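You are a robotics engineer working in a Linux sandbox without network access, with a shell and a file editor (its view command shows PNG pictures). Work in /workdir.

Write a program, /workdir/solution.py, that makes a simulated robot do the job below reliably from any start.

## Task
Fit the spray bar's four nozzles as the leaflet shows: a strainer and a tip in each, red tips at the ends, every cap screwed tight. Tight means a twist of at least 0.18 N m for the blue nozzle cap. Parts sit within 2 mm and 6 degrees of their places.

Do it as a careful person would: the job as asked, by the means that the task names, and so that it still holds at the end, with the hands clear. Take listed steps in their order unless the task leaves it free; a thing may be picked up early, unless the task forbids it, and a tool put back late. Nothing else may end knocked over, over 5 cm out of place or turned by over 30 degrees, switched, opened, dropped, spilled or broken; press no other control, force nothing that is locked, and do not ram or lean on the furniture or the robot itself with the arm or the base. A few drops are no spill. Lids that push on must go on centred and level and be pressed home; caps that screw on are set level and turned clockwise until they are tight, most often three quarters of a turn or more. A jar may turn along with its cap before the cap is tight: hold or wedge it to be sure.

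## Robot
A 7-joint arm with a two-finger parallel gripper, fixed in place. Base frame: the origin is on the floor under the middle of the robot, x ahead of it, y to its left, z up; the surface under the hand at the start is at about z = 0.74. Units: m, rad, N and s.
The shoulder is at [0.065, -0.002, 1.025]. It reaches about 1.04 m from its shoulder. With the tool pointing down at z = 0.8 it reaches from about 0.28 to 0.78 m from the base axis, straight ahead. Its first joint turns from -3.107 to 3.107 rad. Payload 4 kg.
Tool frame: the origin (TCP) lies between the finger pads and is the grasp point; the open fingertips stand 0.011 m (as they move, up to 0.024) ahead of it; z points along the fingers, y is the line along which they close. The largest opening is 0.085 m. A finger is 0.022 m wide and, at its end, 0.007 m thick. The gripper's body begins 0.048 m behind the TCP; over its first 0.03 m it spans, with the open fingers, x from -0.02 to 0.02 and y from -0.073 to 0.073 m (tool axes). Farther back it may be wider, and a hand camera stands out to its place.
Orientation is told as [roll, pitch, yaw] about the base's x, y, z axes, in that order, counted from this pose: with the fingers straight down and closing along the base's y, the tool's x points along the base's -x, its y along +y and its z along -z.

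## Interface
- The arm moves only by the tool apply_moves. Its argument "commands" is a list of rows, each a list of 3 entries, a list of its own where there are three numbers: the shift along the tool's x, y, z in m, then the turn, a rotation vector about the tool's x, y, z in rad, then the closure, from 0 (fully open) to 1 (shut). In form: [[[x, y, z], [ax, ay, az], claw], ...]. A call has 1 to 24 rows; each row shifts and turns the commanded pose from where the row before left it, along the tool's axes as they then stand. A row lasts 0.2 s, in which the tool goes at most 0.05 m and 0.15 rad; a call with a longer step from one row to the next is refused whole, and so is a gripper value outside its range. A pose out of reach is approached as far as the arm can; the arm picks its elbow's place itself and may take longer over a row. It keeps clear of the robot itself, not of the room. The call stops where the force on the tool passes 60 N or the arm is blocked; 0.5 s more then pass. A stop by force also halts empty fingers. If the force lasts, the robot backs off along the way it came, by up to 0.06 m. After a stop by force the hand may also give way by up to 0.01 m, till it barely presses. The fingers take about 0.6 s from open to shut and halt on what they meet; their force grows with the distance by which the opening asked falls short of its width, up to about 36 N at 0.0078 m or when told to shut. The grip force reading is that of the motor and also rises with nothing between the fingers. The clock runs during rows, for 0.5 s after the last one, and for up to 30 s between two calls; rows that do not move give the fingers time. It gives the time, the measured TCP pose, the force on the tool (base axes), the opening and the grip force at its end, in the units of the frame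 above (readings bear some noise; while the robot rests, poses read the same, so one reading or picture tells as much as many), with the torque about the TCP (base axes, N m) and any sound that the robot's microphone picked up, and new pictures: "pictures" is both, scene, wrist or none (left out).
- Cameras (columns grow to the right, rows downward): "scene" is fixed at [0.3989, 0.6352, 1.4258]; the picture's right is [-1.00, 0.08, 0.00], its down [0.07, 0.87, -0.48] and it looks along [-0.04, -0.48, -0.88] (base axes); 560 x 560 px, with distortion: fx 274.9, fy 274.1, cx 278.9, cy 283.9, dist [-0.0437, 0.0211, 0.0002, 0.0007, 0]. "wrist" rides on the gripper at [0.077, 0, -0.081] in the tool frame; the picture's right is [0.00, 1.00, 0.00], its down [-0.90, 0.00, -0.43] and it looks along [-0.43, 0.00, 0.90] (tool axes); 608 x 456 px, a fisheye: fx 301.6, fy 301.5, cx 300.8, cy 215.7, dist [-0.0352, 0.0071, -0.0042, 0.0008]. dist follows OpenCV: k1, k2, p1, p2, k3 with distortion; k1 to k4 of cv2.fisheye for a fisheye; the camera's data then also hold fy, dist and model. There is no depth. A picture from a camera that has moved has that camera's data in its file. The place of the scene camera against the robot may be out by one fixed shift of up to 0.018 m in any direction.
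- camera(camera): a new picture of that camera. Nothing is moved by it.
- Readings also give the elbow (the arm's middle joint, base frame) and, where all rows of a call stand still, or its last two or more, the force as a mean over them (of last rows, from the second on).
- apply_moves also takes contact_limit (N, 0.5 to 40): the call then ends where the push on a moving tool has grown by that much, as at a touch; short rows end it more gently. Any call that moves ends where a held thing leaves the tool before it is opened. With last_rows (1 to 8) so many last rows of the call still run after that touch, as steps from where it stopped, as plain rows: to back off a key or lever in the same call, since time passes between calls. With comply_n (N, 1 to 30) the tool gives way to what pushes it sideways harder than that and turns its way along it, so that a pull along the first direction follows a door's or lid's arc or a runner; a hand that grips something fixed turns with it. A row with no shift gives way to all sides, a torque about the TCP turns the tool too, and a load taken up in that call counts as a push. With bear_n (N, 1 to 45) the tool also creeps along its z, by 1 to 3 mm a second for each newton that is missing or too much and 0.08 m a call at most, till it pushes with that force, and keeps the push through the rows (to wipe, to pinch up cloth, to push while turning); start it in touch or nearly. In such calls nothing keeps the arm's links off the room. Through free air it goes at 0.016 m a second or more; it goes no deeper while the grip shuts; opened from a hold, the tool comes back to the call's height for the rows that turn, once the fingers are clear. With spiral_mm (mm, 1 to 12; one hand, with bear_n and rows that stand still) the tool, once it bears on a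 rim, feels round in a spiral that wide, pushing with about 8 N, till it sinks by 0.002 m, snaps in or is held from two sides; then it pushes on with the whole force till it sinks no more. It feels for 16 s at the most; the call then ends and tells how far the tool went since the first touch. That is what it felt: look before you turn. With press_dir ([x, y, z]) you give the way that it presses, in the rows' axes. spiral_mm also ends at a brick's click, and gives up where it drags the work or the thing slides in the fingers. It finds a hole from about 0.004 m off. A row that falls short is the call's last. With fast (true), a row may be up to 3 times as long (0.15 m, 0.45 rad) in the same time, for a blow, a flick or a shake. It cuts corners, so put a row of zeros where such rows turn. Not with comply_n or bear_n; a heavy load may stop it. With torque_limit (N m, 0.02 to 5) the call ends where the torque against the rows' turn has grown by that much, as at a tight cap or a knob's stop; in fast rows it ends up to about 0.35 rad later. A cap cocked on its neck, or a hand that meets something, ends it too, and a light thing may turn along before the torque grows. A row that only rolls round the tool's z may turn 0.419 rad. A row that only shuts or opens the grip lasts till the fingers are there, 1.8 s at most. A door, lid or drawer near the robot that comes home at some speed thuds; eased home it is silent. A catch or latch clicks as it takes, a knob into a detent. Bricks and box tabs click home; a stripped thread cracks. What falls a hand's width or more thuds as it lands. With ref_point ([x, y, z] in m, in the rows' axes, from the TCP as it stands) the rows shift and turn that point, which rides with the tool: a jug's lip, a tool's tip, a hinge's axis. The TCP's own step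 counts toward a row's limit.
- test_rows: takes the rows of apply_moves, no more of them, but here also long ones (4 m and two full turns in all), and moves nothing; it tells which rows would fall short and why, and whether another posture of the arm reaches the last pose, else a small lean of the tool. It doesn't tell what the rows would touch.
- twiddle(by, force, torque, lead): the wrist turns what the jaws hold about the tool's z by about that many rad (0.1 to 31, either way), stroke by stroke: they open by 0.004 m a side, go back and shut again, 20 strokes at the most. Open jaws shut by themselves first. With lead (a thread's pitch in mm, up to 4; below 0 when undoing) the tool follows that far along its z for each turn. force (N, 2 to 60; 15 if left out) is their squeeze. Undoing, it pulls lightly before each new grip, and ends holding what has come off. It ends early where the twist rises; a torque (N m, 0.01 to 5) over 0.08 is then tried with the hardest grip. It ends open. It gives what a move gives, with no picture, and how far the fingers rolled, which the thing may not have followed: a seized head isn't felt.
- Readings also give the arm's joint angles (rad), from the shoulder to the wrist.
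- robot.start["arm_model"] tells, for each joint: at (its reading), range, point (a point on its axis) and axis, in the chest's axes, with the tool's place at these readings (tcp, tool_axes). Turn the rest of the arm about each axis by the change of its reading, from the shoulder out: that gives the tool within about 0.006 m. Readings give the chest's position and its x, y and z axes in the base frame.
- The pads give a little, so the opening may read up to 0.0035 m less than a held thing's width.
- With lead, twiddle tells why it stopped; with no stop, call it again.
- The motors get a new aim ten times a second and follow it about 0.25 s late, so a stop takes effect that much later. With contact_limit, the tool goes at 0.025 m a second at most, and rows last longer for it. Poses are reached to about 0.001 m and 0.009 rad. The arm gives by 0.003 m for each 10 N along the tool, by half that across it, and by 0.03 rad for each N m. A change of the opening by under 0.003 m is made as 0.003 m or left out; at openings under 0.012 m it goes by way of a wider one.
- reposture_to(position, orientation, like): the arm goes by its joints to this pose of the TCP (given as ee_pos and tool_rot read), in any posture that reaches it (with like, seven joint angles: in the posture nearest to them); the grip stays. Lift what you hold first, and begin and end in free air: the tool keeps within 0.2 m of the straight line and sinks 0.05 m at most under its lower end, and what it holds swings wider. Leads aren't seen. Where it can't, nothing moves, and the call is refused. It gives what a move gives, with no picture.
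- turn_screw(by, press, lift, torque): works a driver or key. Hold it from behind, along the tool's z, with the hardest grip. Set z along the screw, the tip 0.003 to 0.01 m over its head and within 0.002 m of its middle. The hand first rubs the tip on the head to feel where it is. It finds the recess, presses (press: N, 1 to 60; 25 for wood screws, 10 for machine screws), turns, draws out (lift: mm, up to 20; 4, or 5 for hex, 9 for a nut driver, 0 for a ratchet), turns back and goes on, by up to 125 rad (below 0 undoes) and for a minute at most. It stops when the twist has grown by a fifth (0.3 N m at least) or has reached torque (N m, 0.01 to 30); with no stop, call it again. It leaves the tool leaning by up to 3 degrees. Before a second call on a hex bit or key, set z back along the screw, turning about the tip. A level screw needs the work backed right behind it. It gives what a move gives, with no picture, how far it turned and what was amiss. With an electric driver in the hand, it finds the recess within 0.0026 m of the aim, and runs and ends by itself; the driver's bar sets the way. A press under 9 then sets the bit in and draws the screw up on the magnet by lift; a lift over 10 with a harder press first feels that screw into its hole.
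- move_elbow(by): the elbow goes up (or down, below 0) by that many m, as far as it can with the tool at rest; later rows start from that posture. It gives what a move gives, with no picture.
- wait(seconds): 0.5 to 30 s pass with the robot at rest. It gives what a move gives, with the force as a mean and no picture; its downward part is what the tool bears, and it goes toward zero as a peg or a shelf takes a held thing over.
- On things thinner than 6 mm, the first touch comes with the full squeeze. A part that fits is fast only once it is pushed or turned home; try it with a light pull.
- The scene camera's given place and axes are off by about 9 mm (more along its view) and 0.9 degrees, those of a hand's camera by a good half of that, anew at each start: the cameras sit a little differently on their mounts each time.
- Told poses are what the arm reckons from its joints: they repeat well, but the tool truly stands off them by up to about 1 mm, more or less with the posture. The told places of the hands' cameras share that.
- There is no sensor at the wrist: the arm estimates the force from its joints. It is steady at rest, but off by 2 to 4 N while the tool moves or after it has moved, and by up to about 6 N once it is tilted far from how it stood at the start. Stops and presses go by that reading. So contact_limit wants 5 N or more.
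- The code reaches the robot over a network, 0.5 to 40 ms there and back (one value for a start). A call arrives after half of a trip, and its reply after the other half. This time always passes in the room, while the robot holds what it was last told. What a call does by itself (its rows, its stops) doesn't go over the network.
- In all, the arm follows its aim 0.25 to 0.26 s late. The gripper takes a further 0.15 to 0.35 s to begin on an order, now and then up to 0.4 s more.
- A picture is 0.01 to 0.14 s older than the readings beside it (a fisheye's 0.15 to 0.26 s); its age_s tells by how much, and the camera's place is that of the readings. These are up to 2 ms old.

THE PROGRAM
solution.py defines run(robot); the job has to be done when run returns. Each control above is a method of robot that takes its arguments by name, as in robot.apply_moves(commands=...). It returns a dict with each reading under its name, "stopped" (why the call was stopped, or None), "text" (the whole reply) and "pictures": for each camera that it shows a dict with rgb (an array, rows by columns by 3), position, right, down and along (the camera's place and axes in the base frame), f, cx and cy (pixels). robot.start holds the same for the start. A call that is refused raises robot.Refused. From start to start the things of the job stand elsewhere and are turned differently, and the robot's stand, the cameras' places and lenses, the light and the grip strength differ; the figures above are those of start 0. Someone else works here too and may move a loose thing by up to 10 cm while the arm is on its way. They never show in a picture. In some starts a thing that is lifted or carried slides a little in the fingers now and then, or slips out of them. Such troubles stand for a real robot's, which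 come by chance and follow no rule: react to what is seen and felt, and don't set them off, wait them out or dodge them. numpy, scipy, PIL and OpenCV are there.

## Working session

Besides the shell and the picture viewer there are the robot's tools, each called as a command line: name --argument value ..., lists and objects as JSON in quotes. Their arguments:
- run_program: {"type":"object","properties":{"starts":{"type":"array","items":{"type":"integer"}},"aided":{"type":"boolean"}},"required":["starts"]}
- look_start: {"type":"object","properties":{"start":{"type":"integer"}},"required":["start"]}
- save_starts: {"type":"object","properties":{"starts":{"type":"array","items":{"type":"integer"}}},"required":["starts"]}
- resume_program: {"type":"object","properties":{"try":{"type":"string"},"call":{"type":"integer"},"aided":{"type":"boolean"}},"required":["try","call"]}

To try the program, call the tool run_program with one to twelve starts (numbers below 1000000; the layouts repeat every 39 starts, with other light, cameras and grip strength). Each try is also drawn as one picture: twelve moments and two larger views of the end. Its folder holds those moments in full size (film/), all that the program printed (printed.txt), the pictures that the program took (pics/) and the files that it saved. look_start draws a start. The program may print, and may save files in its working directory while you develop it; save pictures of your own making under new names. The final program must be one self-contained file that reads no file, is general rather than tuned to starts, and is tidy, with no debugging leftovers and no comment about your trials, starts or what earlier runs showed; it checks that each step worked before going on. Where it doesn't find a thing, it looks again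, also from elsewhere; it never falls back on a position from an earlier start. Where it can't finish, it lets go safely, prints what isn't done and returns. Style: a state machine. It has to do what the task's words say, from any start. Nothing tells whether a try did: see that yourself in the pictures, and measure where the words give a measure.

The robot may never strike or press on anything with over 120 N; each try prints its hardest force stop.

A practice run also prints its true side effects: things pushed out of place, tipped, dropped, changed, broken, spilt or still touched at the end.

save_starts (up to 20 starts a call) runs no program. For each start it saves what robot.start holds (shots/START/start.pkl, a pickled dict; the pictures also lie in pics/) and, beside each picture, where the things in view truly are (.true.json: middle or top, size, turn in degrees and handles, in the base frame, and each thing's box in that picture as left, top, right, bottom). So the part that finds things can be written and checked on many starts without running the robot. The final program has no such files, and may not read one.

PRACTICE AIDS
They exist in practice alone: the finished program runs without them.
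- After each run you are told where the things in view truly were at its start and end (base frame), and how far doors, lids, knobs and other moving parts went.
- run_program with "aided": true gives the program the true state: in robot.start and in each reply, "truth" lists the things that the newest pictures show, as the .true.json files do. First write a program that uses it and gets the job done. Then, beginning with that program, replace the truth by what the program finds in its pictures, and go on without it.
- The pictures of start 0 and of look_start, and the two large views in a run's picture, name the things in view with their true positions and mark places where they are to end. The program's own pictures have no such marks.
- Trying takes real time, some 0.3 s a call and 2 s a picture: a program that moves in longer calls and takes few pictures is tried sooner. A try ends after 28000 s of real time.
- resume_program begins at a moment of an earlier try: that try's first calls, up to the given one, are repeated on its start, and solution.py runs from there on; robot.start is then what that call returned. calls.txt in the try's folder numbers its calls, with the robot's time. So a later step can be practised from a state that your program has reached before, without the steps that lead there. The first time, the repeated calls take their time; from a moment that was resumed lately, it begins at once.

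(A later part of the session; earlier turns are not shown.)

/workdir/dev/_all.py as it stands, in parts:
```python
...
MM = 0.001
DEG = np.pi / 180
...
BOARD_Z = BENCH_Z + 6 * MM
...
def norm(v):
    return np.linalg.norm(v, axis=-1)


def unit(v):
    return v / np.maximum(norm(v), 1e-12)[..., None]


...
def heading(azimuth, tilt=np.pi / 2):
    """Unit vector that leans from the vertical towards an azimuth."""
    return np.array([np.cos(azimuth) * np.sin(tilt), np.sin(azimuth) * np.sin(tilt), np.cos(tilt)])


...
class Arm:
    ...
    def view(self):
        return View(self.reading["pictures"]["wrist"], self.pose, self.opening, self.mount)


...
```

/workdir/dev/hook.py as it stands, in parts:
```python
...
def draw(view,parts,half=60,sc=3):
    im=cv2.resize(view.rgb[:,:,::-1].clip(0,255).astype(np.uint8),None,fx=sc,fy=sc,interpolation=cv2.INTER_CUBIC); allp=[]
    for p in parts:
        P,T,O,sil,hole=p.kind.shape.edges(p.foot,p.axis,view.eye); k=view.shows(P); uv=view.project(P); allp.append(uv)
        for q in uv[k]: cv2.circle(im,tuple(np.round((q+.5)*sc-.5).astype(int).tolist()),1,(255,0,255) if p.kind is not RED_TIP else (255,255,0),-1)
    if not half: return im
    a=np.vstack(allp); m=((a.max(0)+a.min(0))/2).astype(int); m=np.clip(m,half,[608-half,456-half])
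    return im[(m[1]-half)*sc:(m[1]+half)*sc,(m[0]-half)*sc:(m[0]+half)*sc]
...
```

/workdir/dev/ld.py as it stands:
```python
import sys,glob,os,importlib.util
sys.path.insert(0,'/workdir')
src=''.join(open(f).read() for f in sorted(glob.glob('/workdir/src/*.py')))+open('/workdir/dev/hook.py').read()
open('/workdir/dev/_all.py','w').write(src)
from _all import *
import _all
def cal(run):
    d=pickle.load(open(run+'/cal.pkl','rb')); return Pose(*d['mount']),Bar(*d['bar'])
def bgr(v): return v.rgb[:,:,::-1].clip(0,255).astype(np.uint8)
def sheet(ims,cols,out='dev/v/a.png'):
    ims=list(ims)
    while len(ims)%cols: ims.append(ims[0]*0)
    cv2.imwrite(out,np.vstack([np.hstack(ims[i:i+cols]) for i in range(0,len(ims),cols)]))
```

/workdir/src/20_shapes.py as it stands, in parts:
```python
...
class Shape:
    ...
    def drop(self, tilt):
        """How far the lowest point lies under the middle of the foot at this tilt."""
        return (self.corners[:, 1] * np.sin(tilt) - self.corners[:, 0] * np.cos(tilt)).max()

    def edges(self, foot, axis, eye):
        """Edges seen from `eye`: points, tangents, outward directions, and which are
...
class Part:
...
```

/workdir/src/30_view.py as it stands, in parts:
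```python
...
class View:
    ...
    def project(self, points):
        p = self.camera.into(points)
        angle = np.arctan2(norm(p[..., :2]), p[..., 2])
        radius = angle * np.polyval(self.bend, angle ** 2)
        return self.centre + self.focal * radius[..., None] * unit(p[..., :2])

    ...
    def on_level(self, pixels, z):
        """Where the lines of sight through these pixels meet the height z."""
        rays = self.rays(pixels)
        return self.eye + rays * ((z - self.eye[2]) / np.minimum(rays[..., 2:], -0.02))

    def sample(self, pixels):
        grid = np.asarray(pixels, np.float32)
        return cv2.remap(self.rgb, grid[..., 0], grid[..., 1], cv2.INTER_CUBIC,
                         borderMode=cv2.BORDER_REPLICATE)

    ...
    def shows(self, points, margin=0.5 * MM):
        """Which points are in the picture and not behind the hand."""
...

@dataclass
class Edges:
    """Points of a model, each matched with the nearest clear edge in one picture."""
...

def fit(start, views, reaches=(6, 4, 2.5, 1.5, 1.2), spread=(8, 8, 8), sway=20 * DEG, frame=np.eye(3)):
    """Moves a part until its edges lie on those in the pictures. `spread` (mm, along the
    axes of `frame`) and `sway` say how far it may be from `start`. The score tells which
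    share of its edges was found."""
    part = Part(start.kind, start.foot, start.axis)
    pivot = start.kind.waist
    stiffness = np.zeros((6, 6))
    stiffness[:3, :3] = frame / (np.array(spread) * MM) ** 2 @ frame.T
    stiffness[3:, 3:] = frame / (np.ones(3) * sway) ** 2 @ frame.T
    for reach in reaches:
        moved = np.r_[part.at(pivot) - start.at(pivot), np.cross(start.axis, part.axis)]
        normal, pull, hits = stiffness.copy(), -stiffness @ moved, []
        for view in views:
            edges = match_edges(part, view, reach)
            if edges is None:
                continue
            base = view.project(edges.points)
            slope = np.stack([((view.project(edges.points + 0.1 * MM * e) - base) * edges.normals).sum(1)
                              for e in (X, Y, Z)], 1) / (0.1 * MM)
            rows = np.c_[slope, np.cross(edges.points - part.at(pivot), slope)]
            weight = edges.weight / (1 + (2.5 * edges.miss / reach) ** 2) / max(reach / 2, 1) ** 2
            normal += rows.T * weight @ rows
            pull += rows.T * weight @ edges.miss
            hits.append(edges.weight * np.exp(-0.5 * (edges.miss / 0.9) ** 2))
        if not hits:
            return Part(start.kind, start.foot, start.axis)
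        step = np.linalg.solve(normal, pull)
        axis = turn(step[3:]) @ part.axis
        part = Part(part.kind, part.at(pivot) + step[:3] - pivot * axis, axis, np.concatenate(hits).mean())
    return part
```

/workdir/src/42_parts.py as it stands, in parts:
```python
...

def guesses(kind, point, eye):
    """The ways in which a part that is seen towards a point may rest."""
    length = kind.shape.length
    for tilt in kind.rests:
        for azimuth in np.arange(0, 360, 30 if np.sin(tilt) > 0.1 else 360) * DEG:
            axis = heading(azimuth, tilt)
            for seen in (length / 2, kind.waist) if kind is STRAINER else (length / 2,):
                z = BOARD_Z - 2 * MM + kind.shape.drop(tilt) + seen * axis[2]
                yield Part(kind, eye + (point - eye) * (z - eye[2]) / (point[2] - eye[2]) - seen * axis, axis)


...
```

```bash
cd /workdir; python - <<'E'
s=open('src/30_view.py').read()
a=s.index('@dataclass\nclass Edges'); b=s.index('def fit(')
s=s[:a]+'''class Outline:
    """The edges that a part should show in a picture."""

    def __init__(self, part, view):
        points, tangents, outward, outline, holes = part.kind.shape.edges(part.foot, part.axis, view.eye)
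        use = view.shows(points) & (outline | holes)
        self.view, self.tint = view, part.kind.tint
        self.points, self.holes = points[use], holes[use]
        self.pixels = view.project(self.points)
        across = unit(view.project(self.points + 0.1 * MM * tangents[use]) - self.pixels)[:, ::-1] * [1, -1]
        away = view.project(self.points + 0.1 * MM * outward[use]) - self.pixels
        self.normals = across * np.sign((away * across).sum(axis=1))[:, None]
        self.visible = len(self.points) >= 12

    def strength(self, fall):
        """How much a fall of the colour, going outward over each edge, looks like that edge."""
        rim = fall @ np.array(self.tint) if self.tint else norm(fall) / np.sqrt(3)
        return np.where(self.holes[:, None], fall.mean(axis=2), rim)

    def response(self, shifts):
        """How well the edges are met, roughly, after each of these shifts in the picture."""
        at, step = self.pixels[:, None] + shifts, 1.8 * self.normals[:, None]
        return np.clip(self.strength(self.view.sample(at - step) - self.view.sample(at + step)) / 40, -0.3, 1).mean(axis=0)

    def match(self, reach):
        """For each edge point, the distance in pixels to the clearest edge within reach, and how clear it is."""
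        offsets = np.arange(-np.ceil(reach) - 1.5, np.ceil(reach) + 1.6, 0.5)
        colours = self.view.sample(self.pixels[:, None] + offsets[:, None] * self.normals[:, None])
        strength, offsets = self.strength(colours[:, :-2] - colours[:, 2:]), offsets[1:-1]
        peaks = (strength[:, 1:-1] >= strength[:, :-2]) & (strength[:, 1:-1] >= strength[:, 2:])
        merit = peaks * np.maximum(strength[:, 1:-1], 0) * np.exp(-0.5 * (offsets[1:-1] / reach) ** 2)
        rows, best = np.arange(len(merit)), merit.argmax(axis=1) + 1
        before, peak, after = (strength[rows, best + k] for k in (-1, 0, 1))
        miss = offsets[best] + 0.25 * np.clip((before - after) / np.minimum(before - 2 * peak + after, -1e-6), -1, 1)
        contrast = peak / (colours.mean(axis=(1, 2)) + 30)
        return miss, np.clip((contrast - 0.02) / 0.06, 0, 1) * (merit.max(axis=1) > 0)


'''+s[b:]
a=s.index('        for view in views:\n            edges = match'); b=s.index('        if not hits:')
s=s[:a]+'''        for view in views:
            outline = Outline(part, view)
            if not outline.visible:
                continue
            miss, clarity = outline.match(reach)
            slope = np.stack([((view.project(outline.points + 0.1 * MM * e) - outline.pixels) * outline.normals).sum(1)
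                              for e in (X, Y, Z)], 1) / (0.1 * MM)
            rows = np.c_[slope, np.cross(outline.points - part.at(pivot), slope)]
            weight = clarity / (1 + (2.5 * miss / reach) ** 2) / max(reach / 2, 1) ** 2
            normal += rows.T * weight @ rows
            pull += rows.T * weight @ miss
            hits.append(clarity * np.exp(-0.5 * (miss / 0.9) ** 2))
'''+s[b:]
open('src/30_view.py','w').write(s)
s=open('src/42_parts.py').read()
a=s.index('def guesses')
s=s[:a]+'''def slide_over(part, view, reach):
    """Moves a part on its level, by up to `reach`, to where the picture shows its edges best."""
    outline = Outline(part, view)
    if not outline.visible:
        return Part(part.kind, part.foot, part.axis)
    steps = np.arange(0, reach * view.focal[0] / norm(part.middle - view.eye), 1.7)
    steps = np.r_[-steps[:0:-1], steps]
    shifts = np.stack(np.meshgrid(steps, steps), axis=-1).reshape(-1, 2)
    response = outline.response(shifts)
    middle = view.on_level(view.project(part.middle) + shifts[response.argmax()], part.middle[2])
    return Part(part.kind, part.foot + middle - part.middle, part.axis, response.max())


def slide_along(part, eye, view):
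    """Moves a part along the line of sight from `eye` to where another picture shows its edges best."""
    outline = Outline(part, view)
    if not outline.visible:
        return part
    moves = np.outer(np.arange(-14, 18, 0.7) * MM, unit(eye - part.middle))
    response = outline.response(view.project(part.middle + moves) - view.project(part.middle))
    return Part(part.kind, part.foot + moves[response.argmax()], part.axis)


def identify(kind, point, views):
    """The pose of a part that best explains what these pictures show near a point of the first."""
    eye, half = views[0].eye, kind.shape.length / 2
    guesses = []
    for tilt in kind.rests:
        for azimuth in np.arange(0, 360, 20 if np.sin(tilt) > 0.1 else 360) * DEG:
            axis = heading(azimuth, tilt)
            z = BOARD_Z - 2 * MM + kind.shape.drop(tilt) + half * axis[2]
            middle = eye + (point - eye) * (z - eye[2]) / (point[2] - eye[2])
            guesses.append(slide_over(Part(kind, middle - half * axis, axis), views[0], 1.1 * half))
    guesses = sorted(guesses, key=lambda part: -part.score)[:6]
    if len(views) > 1:
        guesses = [slide_along(part, eye, views[1]) for part in guesses]
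    return max((fit(part, views, (3, 2.5, 2, 1.5, 1.2), (4, 4, 4)) for part in guesses), key=lambda part: part.score)
'''
open('src/42_parts.py','w').write(s)
s=open('dev/hook.py').read()
s=s.replace("k=view.shows(P);","k=view.shows(P)&(sil|hole);")
open('dev/hook.py','w').write(s)
E
python dev/t_ident.py | cut -c1-130
```

```text
5 survey strainer foot [462.83 249.21 773.5 ] tilt 174.4 az -51 sc 0.42 d 300 [  89.18 -119.69  -68.54]
5 survey strainer foot [445.82 281.49 748.98] tilt 76.9 az -51 sc 0.38 d 276 [  26.56 -128.7   -68.54]
5 survey strainer foot [423.82 287.27 775.57] tilt 175.5 az -48 sc 0.38 d 247 [  25.97 -111.1   -68.54]
5 survey strainer foot [383.22 327.06 775.55] tilt 177.7 az 131 sc 0.36 d 193 [ -33.63 -128.71  -68.54]
5 survey strainer foot [429.73 338.09 749.3 ] tilt 83.8 az -127 sc 0.37 d 211 [ -33.13 -111.2   -68.54]
5 survey strainer foot [345.95 381.38 757.07] tilt 98.8 az -70 sc 0.43 d 146 [ -95.27 -119.82  -68.54]
5 survey strainer foot [319.43 506.44 743.15] tilt 8.2 az 156 sc 0.97 d 3 [-207.34  -40.42  -68.54]
5 survey strainer foot [230.31 543.87 746.14] tilt 6.9 az 107 sc 0.97 d 1 [-300.56  -74.37  -68.54]
5 survey strainer foot [318.08 555.55 743.01] tilt 5.8 az -176 sc 0.96 d 2 [-242.5    -5.38  -68.54]
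5 survey strainer foot [241.43 634.7  746.29] tilt 75.8 az 132 sc 0.83 d 2 [-353.09   -6.53  -68.54]
5 survey strainer foot [241.42 634.85 745.66] tilt 76.2 az 131 sc 0.82 d 2 [-377.95   -3.98  -68.54]
1.9170708656311035
5 0 cap foot [740.82 201.04 745.45] tilt 1.6 az -13 sc 0.94 true tilt 0 err [-0.92  0.98 -0.15] low 745.0 0.3s
5 1 cap foot [661.63 122.44 745.52] tilt 2.0 az 56 sc 0.89 true tilt 0 err [-0.18  0.72 -0.09] low 745.0 0.3s
5 2 cap foot [700.93 254.65 745.33] tilt 1.4 az -72 sc 0.92 true tilt 0 err [-1.    0.44 -0.27] low 745.0 0.3s
5 3 cap foot [623.84 191.69 745.48] tilt 1.9 az 30 sc 0.94 true tilt 0 err [-0.89  0.85 -0.13] low 744.9 0.3s
5 4 yellow tip foot [409.88 204.65 746.51] tilt 1.8 az 35 sc 0.97 true tilt 0 err [-0.83  0.85  1.01] low 746.4 0.4s
5 5 yellow tip foot [415.62 336.23 759.13] tilt 110.2 az 46 sc 0.79 true tilt 107 err [-0.83 -0.06  1.15] low 746.5 0.4s
5 6 red tip foot [373.13 379.15 759.26] tilt 110.4 az 58 sc 0.81 true tilt 107 err [-0.21  0.33  1.26] low 746.6 0.4s
5 7 red tip foot [263.47 368.1  746.83] tilt 2.4 az 14 sc 0.96 true tilt 0 err [-0.06  0.22  1.32] low 746.7 0.4s
5 8 strainer foot [310.93 505.77 747.73] tilt 9.8 az 39 sc 0.87 true tilt 0 err [-2.02 -0.56  2.  ] low 746.9 0.4s
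5 9 strainer foot [313.38 554.   746.43] tilt 3.2 az 56 sc 0.86 true tilt 0 err [-1.13 -0.27  0.9 ] low 746.1 0.5s
5 10 strainer foot [231.03 548.22 746.59] tilt 3.0 az -146 sc 0.81 true tilt 0 err [0.35 0.76 1.07] low 746.3 0.5s
5 11 strainer foot [242.69 633.98 746.67] tilt 86.6 az 131 sc 0.77 true tilt 84 err [-0.44 -0.33 -0.4 ] low 738.6 0.5s
29 survey strainer foot [442.21 193.17 748.27] tilt 75.4 az -55 sc 0.67 d 342 [  88.46 -119.17  -68.62]
29 survey strainer foot [400.11 236.94 749.56] tilt 78.6 az -53 sc 0.37 d 282 [  26.75 -127.78  -68.62]
29 survey strainer foot [401.11 235.87 747.85] tilt 76.5 az -53 sc 0.36 d 283 [  26.34 -110.82  -68.62]
29 survey strainer foot [356.51 283.06 752.64] tilt 88.8 az -54 sc 0.35 d 219 [ -32.73 -127.74  -68.62]
29 survey strainer foot [357.44 281.71 750.78] tilt 85.9 az -53 sc 0.35 d 221 [ -32.49 -110.85  -68.62]
29 survey strainer foot [292.89 329.06 756.35] tilt 97.0 az -40 sc 0.44 d 144 [ -94.34 -119.33  -68.62]
29 survey strainer foot [229.08 438.45 745.21] tilt 3.0 az 141 sc 0.96 d 2 [-221.55  -97.72  -68.62]
29 survey strainer foot [281.62 516.55 744.23] tilt 8.5 az -143 sc 0.94 d 3 [-242.3    -5.04  -68.62]
29 survey strainer foot [172.31 604.4  741.36] tilt 10.7 az -81 sc 0.92 d 3 [-382.52  -23.85  -68.62]
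29 survey strainer foot [253.58 633.45 777.32] tilt 158.9 az 69 sc 0.80 d 9 [-351.07   61.74  -68.62]
1.854722261428833
29 0 cap foot [631.68  47.3  746.63] tilt 1.5 az 33 sc 0.86 true tilt 0 err [-0.1  -0.56  1.02] low 746.2 0.3s
29 1 cap foot [613.42 134.99 746.33] tilt 2.4 az 43 sc 0.86 true tilt 0 err [-0.29 -0.74  0.72] low 745.7 0.3s
29 2 cap foot [664.96 224.67 746.2 ] tilt 2.9 az -17 sc 0.91 true tilt 0 err [-0.59 -0.47  0.59] low 745.4 0.4s
29 3 cap foot [533.47 144.72 746.36] tilt 2.8 az 8 sc 0.85 true tilt 0 err [-0.08 -0.21  0.75] low 745.6 0.4s
29 4 yellow tip foot [458.93 169.68 747.34] tilt 1.3 az 48 sc 0.94 true tilt 0 err [ 0.1  -0.12  1.84] low 747.3 0.5s
29 5 yellow tip foot [346.76 193.06 747.29] tilt 1.3 az 173 sc 0.97 true tilt 0 err [0.5  0.1  1.79] low 747.2 0.4s
29 6 red tip foot [321.75 264.99 747.72] tilt 2.1 az 60 sc 0.94 true tilt 0 err [-0.04  0.35  2.21] low 747.6 0.4s
29 7 red tip foot [294.06 293.71 747.6 ] tilt 2.1 az 68 sc 0.92 true tilt 0 err [0.22 0.09 2.09] low 747.5 0.5s
29 8 strainer foot [229.54 440.14 747.56] tilt 3.4 az -158 sc 0.75 true tilt 0 err [ 1.7  -0.19  2.03] low 747.3 0.5s
29 9 strainer foot [278.91 515.29 748.32] tilt 4.5 az -125 sc 0.72 true tilt 0 err [1.2  0.29 2.77] low 747.9 0.5s
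29 10 strainer foot [250.81 631.47 746.98] tilt 1.9 az -29 sc 0.82 true tilt 0 err [0.26 0.22 1.47] low 746.8 0.4s
29 11 strainer foot [174.37 601.38 741.59] tilt 5.5 az -114 sc 0.67 true tilt 0 err [1.76 1.02 2.02] low 741.1 0.5s
13 survey strainer foot [466.99 317.75 773.33] tilt 175.4 az -35 sc 0.45 d 254 [  89.26 -120.29  -69.46]
13 survey strainer foot [405.1  374.57 752.25] tilt 93.3 az -37 sc 0.43 d 186 [  27.   -128.53  -69.46]
13 survey strainer foot [415.39 369.13 775.04] tilt 175.3 az -53 sc 0.41 d 183 [  27.12 -111.24  -69.46]
13 survey strainer foot [402.7  374.91 755.1 ] tilt 94.5 az -18 sc 0.45 d 182 [ -16.42 -129.39  -69.46]
13 survey strainer foot [402.4  374.47 754.55] tilt 92.0 az -15 sc 0.45 d 181 [ -17.45 -110.75  -69.46]
13 survey strainer foot [370.96 411.81 774.77] tilt 174.6 az -47 sc 0.36 d 124 [ -42.07 -129.43  -69.46]
13 survey strainer foot [383.3  394.8  746.23] tilt 73.9 az -35 sc 0.39 d 156 [ -42.67 -110.63  -69.46]
13 survey strainer foot [349.5  450.35 757.65] tilt 99.2 az -70 sc 0.44 d 93 [ -95.11 -120.1   -69.46]
13 survey strainer foot [321.71 513.37 743.29] tilt 13.1 az 129 sc 0.95 d 6 [-165.31  -84.38  -69.46]
13 survey strainer foot [230.07 612.64 745.77] tilt 5.9 az 57 sc 0.97 d 2 [-300.23  -73.76  -69.46]
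13 survey strainer foot [321.42 625.37 743.55] tilt 8.0 az -159 sc 0.97 d 3 [-241.73   -4.9   -69.46]
13 survey strainer foot [247.21 682.81 743.43] tilt 5.5 az -75 sc 0.97 d 1 [-335.31  -13.16  -69.46]
1.905012607574463
13 0 cap foot [746.62 254.16 745.79] tilt 4.1 az -37 sc 0.93 true tilt 0 err [-0.84 -1.25  0.17] low 744.6 0.3s
13 1 cap foot [629.21 208.41 746.81] tilt 1.8 az 78 sc 0.87 true tilt 0 err [-0.73 -1.3   1.21] low 746.3 0.3s
13 2 cap foot [676.82 284.3  746.52] tilt 2.4 az 30 sc 0.93 true tilt 0 err [-0.84 -1.51  0.91] low 745.9 0.3s
13 3 cap foot [578.79 258.07 746.57] tilt 2.1 az 94 sc 0.86 true tilt 0 err [-0.23 -1.59  0.96] low 746.0 0.3s
13 4 yellow tip foot [458.18 199.7  752.12] tilt 108.1 az -125 sc 0.88 true tilt 107 err [-1.11 -1.24  0.54] low 740.1 0.4s
13 5 yellow tip foot [353.14 289.08 753.01] tilt 107.7 az -135 sc 0.90 true tilt 107 err [-0.68 -0.6   1.52] low 741.2 0.4s
13 6 red tip foot [393.81 395.54 749.28] tilt 1.8 az -23 sc 0.90 true tilt 0 err [ 0.15 -0.6   1.78] low 749.2 0.4s
13 7 red tip foot [338.71 362.54 747.71] tilt 2.0 az 8 sc 0.93 true tilt 0 err [ 0.11 -1.4   2.2 ] low 747.6 0.4s
13 8 strainer foot [317.28 521.3  747.57] tilt 3.8 az -131 sc 0.78 true tilt 0 err [ 0.61 -0.46  2.03] low 747.2 0.4s
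13 9 strainer foot [314.9 621.8 747.5] tilt 4.5 az 50 sc 0.87 true tilt 0 err [-0.33 -2.27  1.96] low 747.1 0.5s
13 10 strainer foot [233.02 616.22 747.46] tilt 3.3 az -143 sc 0.80 true tilt 0 err [ 1.31 -0.32  1.93] low 747.2 0.5s
13 11 strainer foot [250.03 679.89 747.8 ] tilt 4.8 az -162 sc 0.80 true tilt 0 err [ 1.79 -0.51  2.25] low 747.4 0.5s
```

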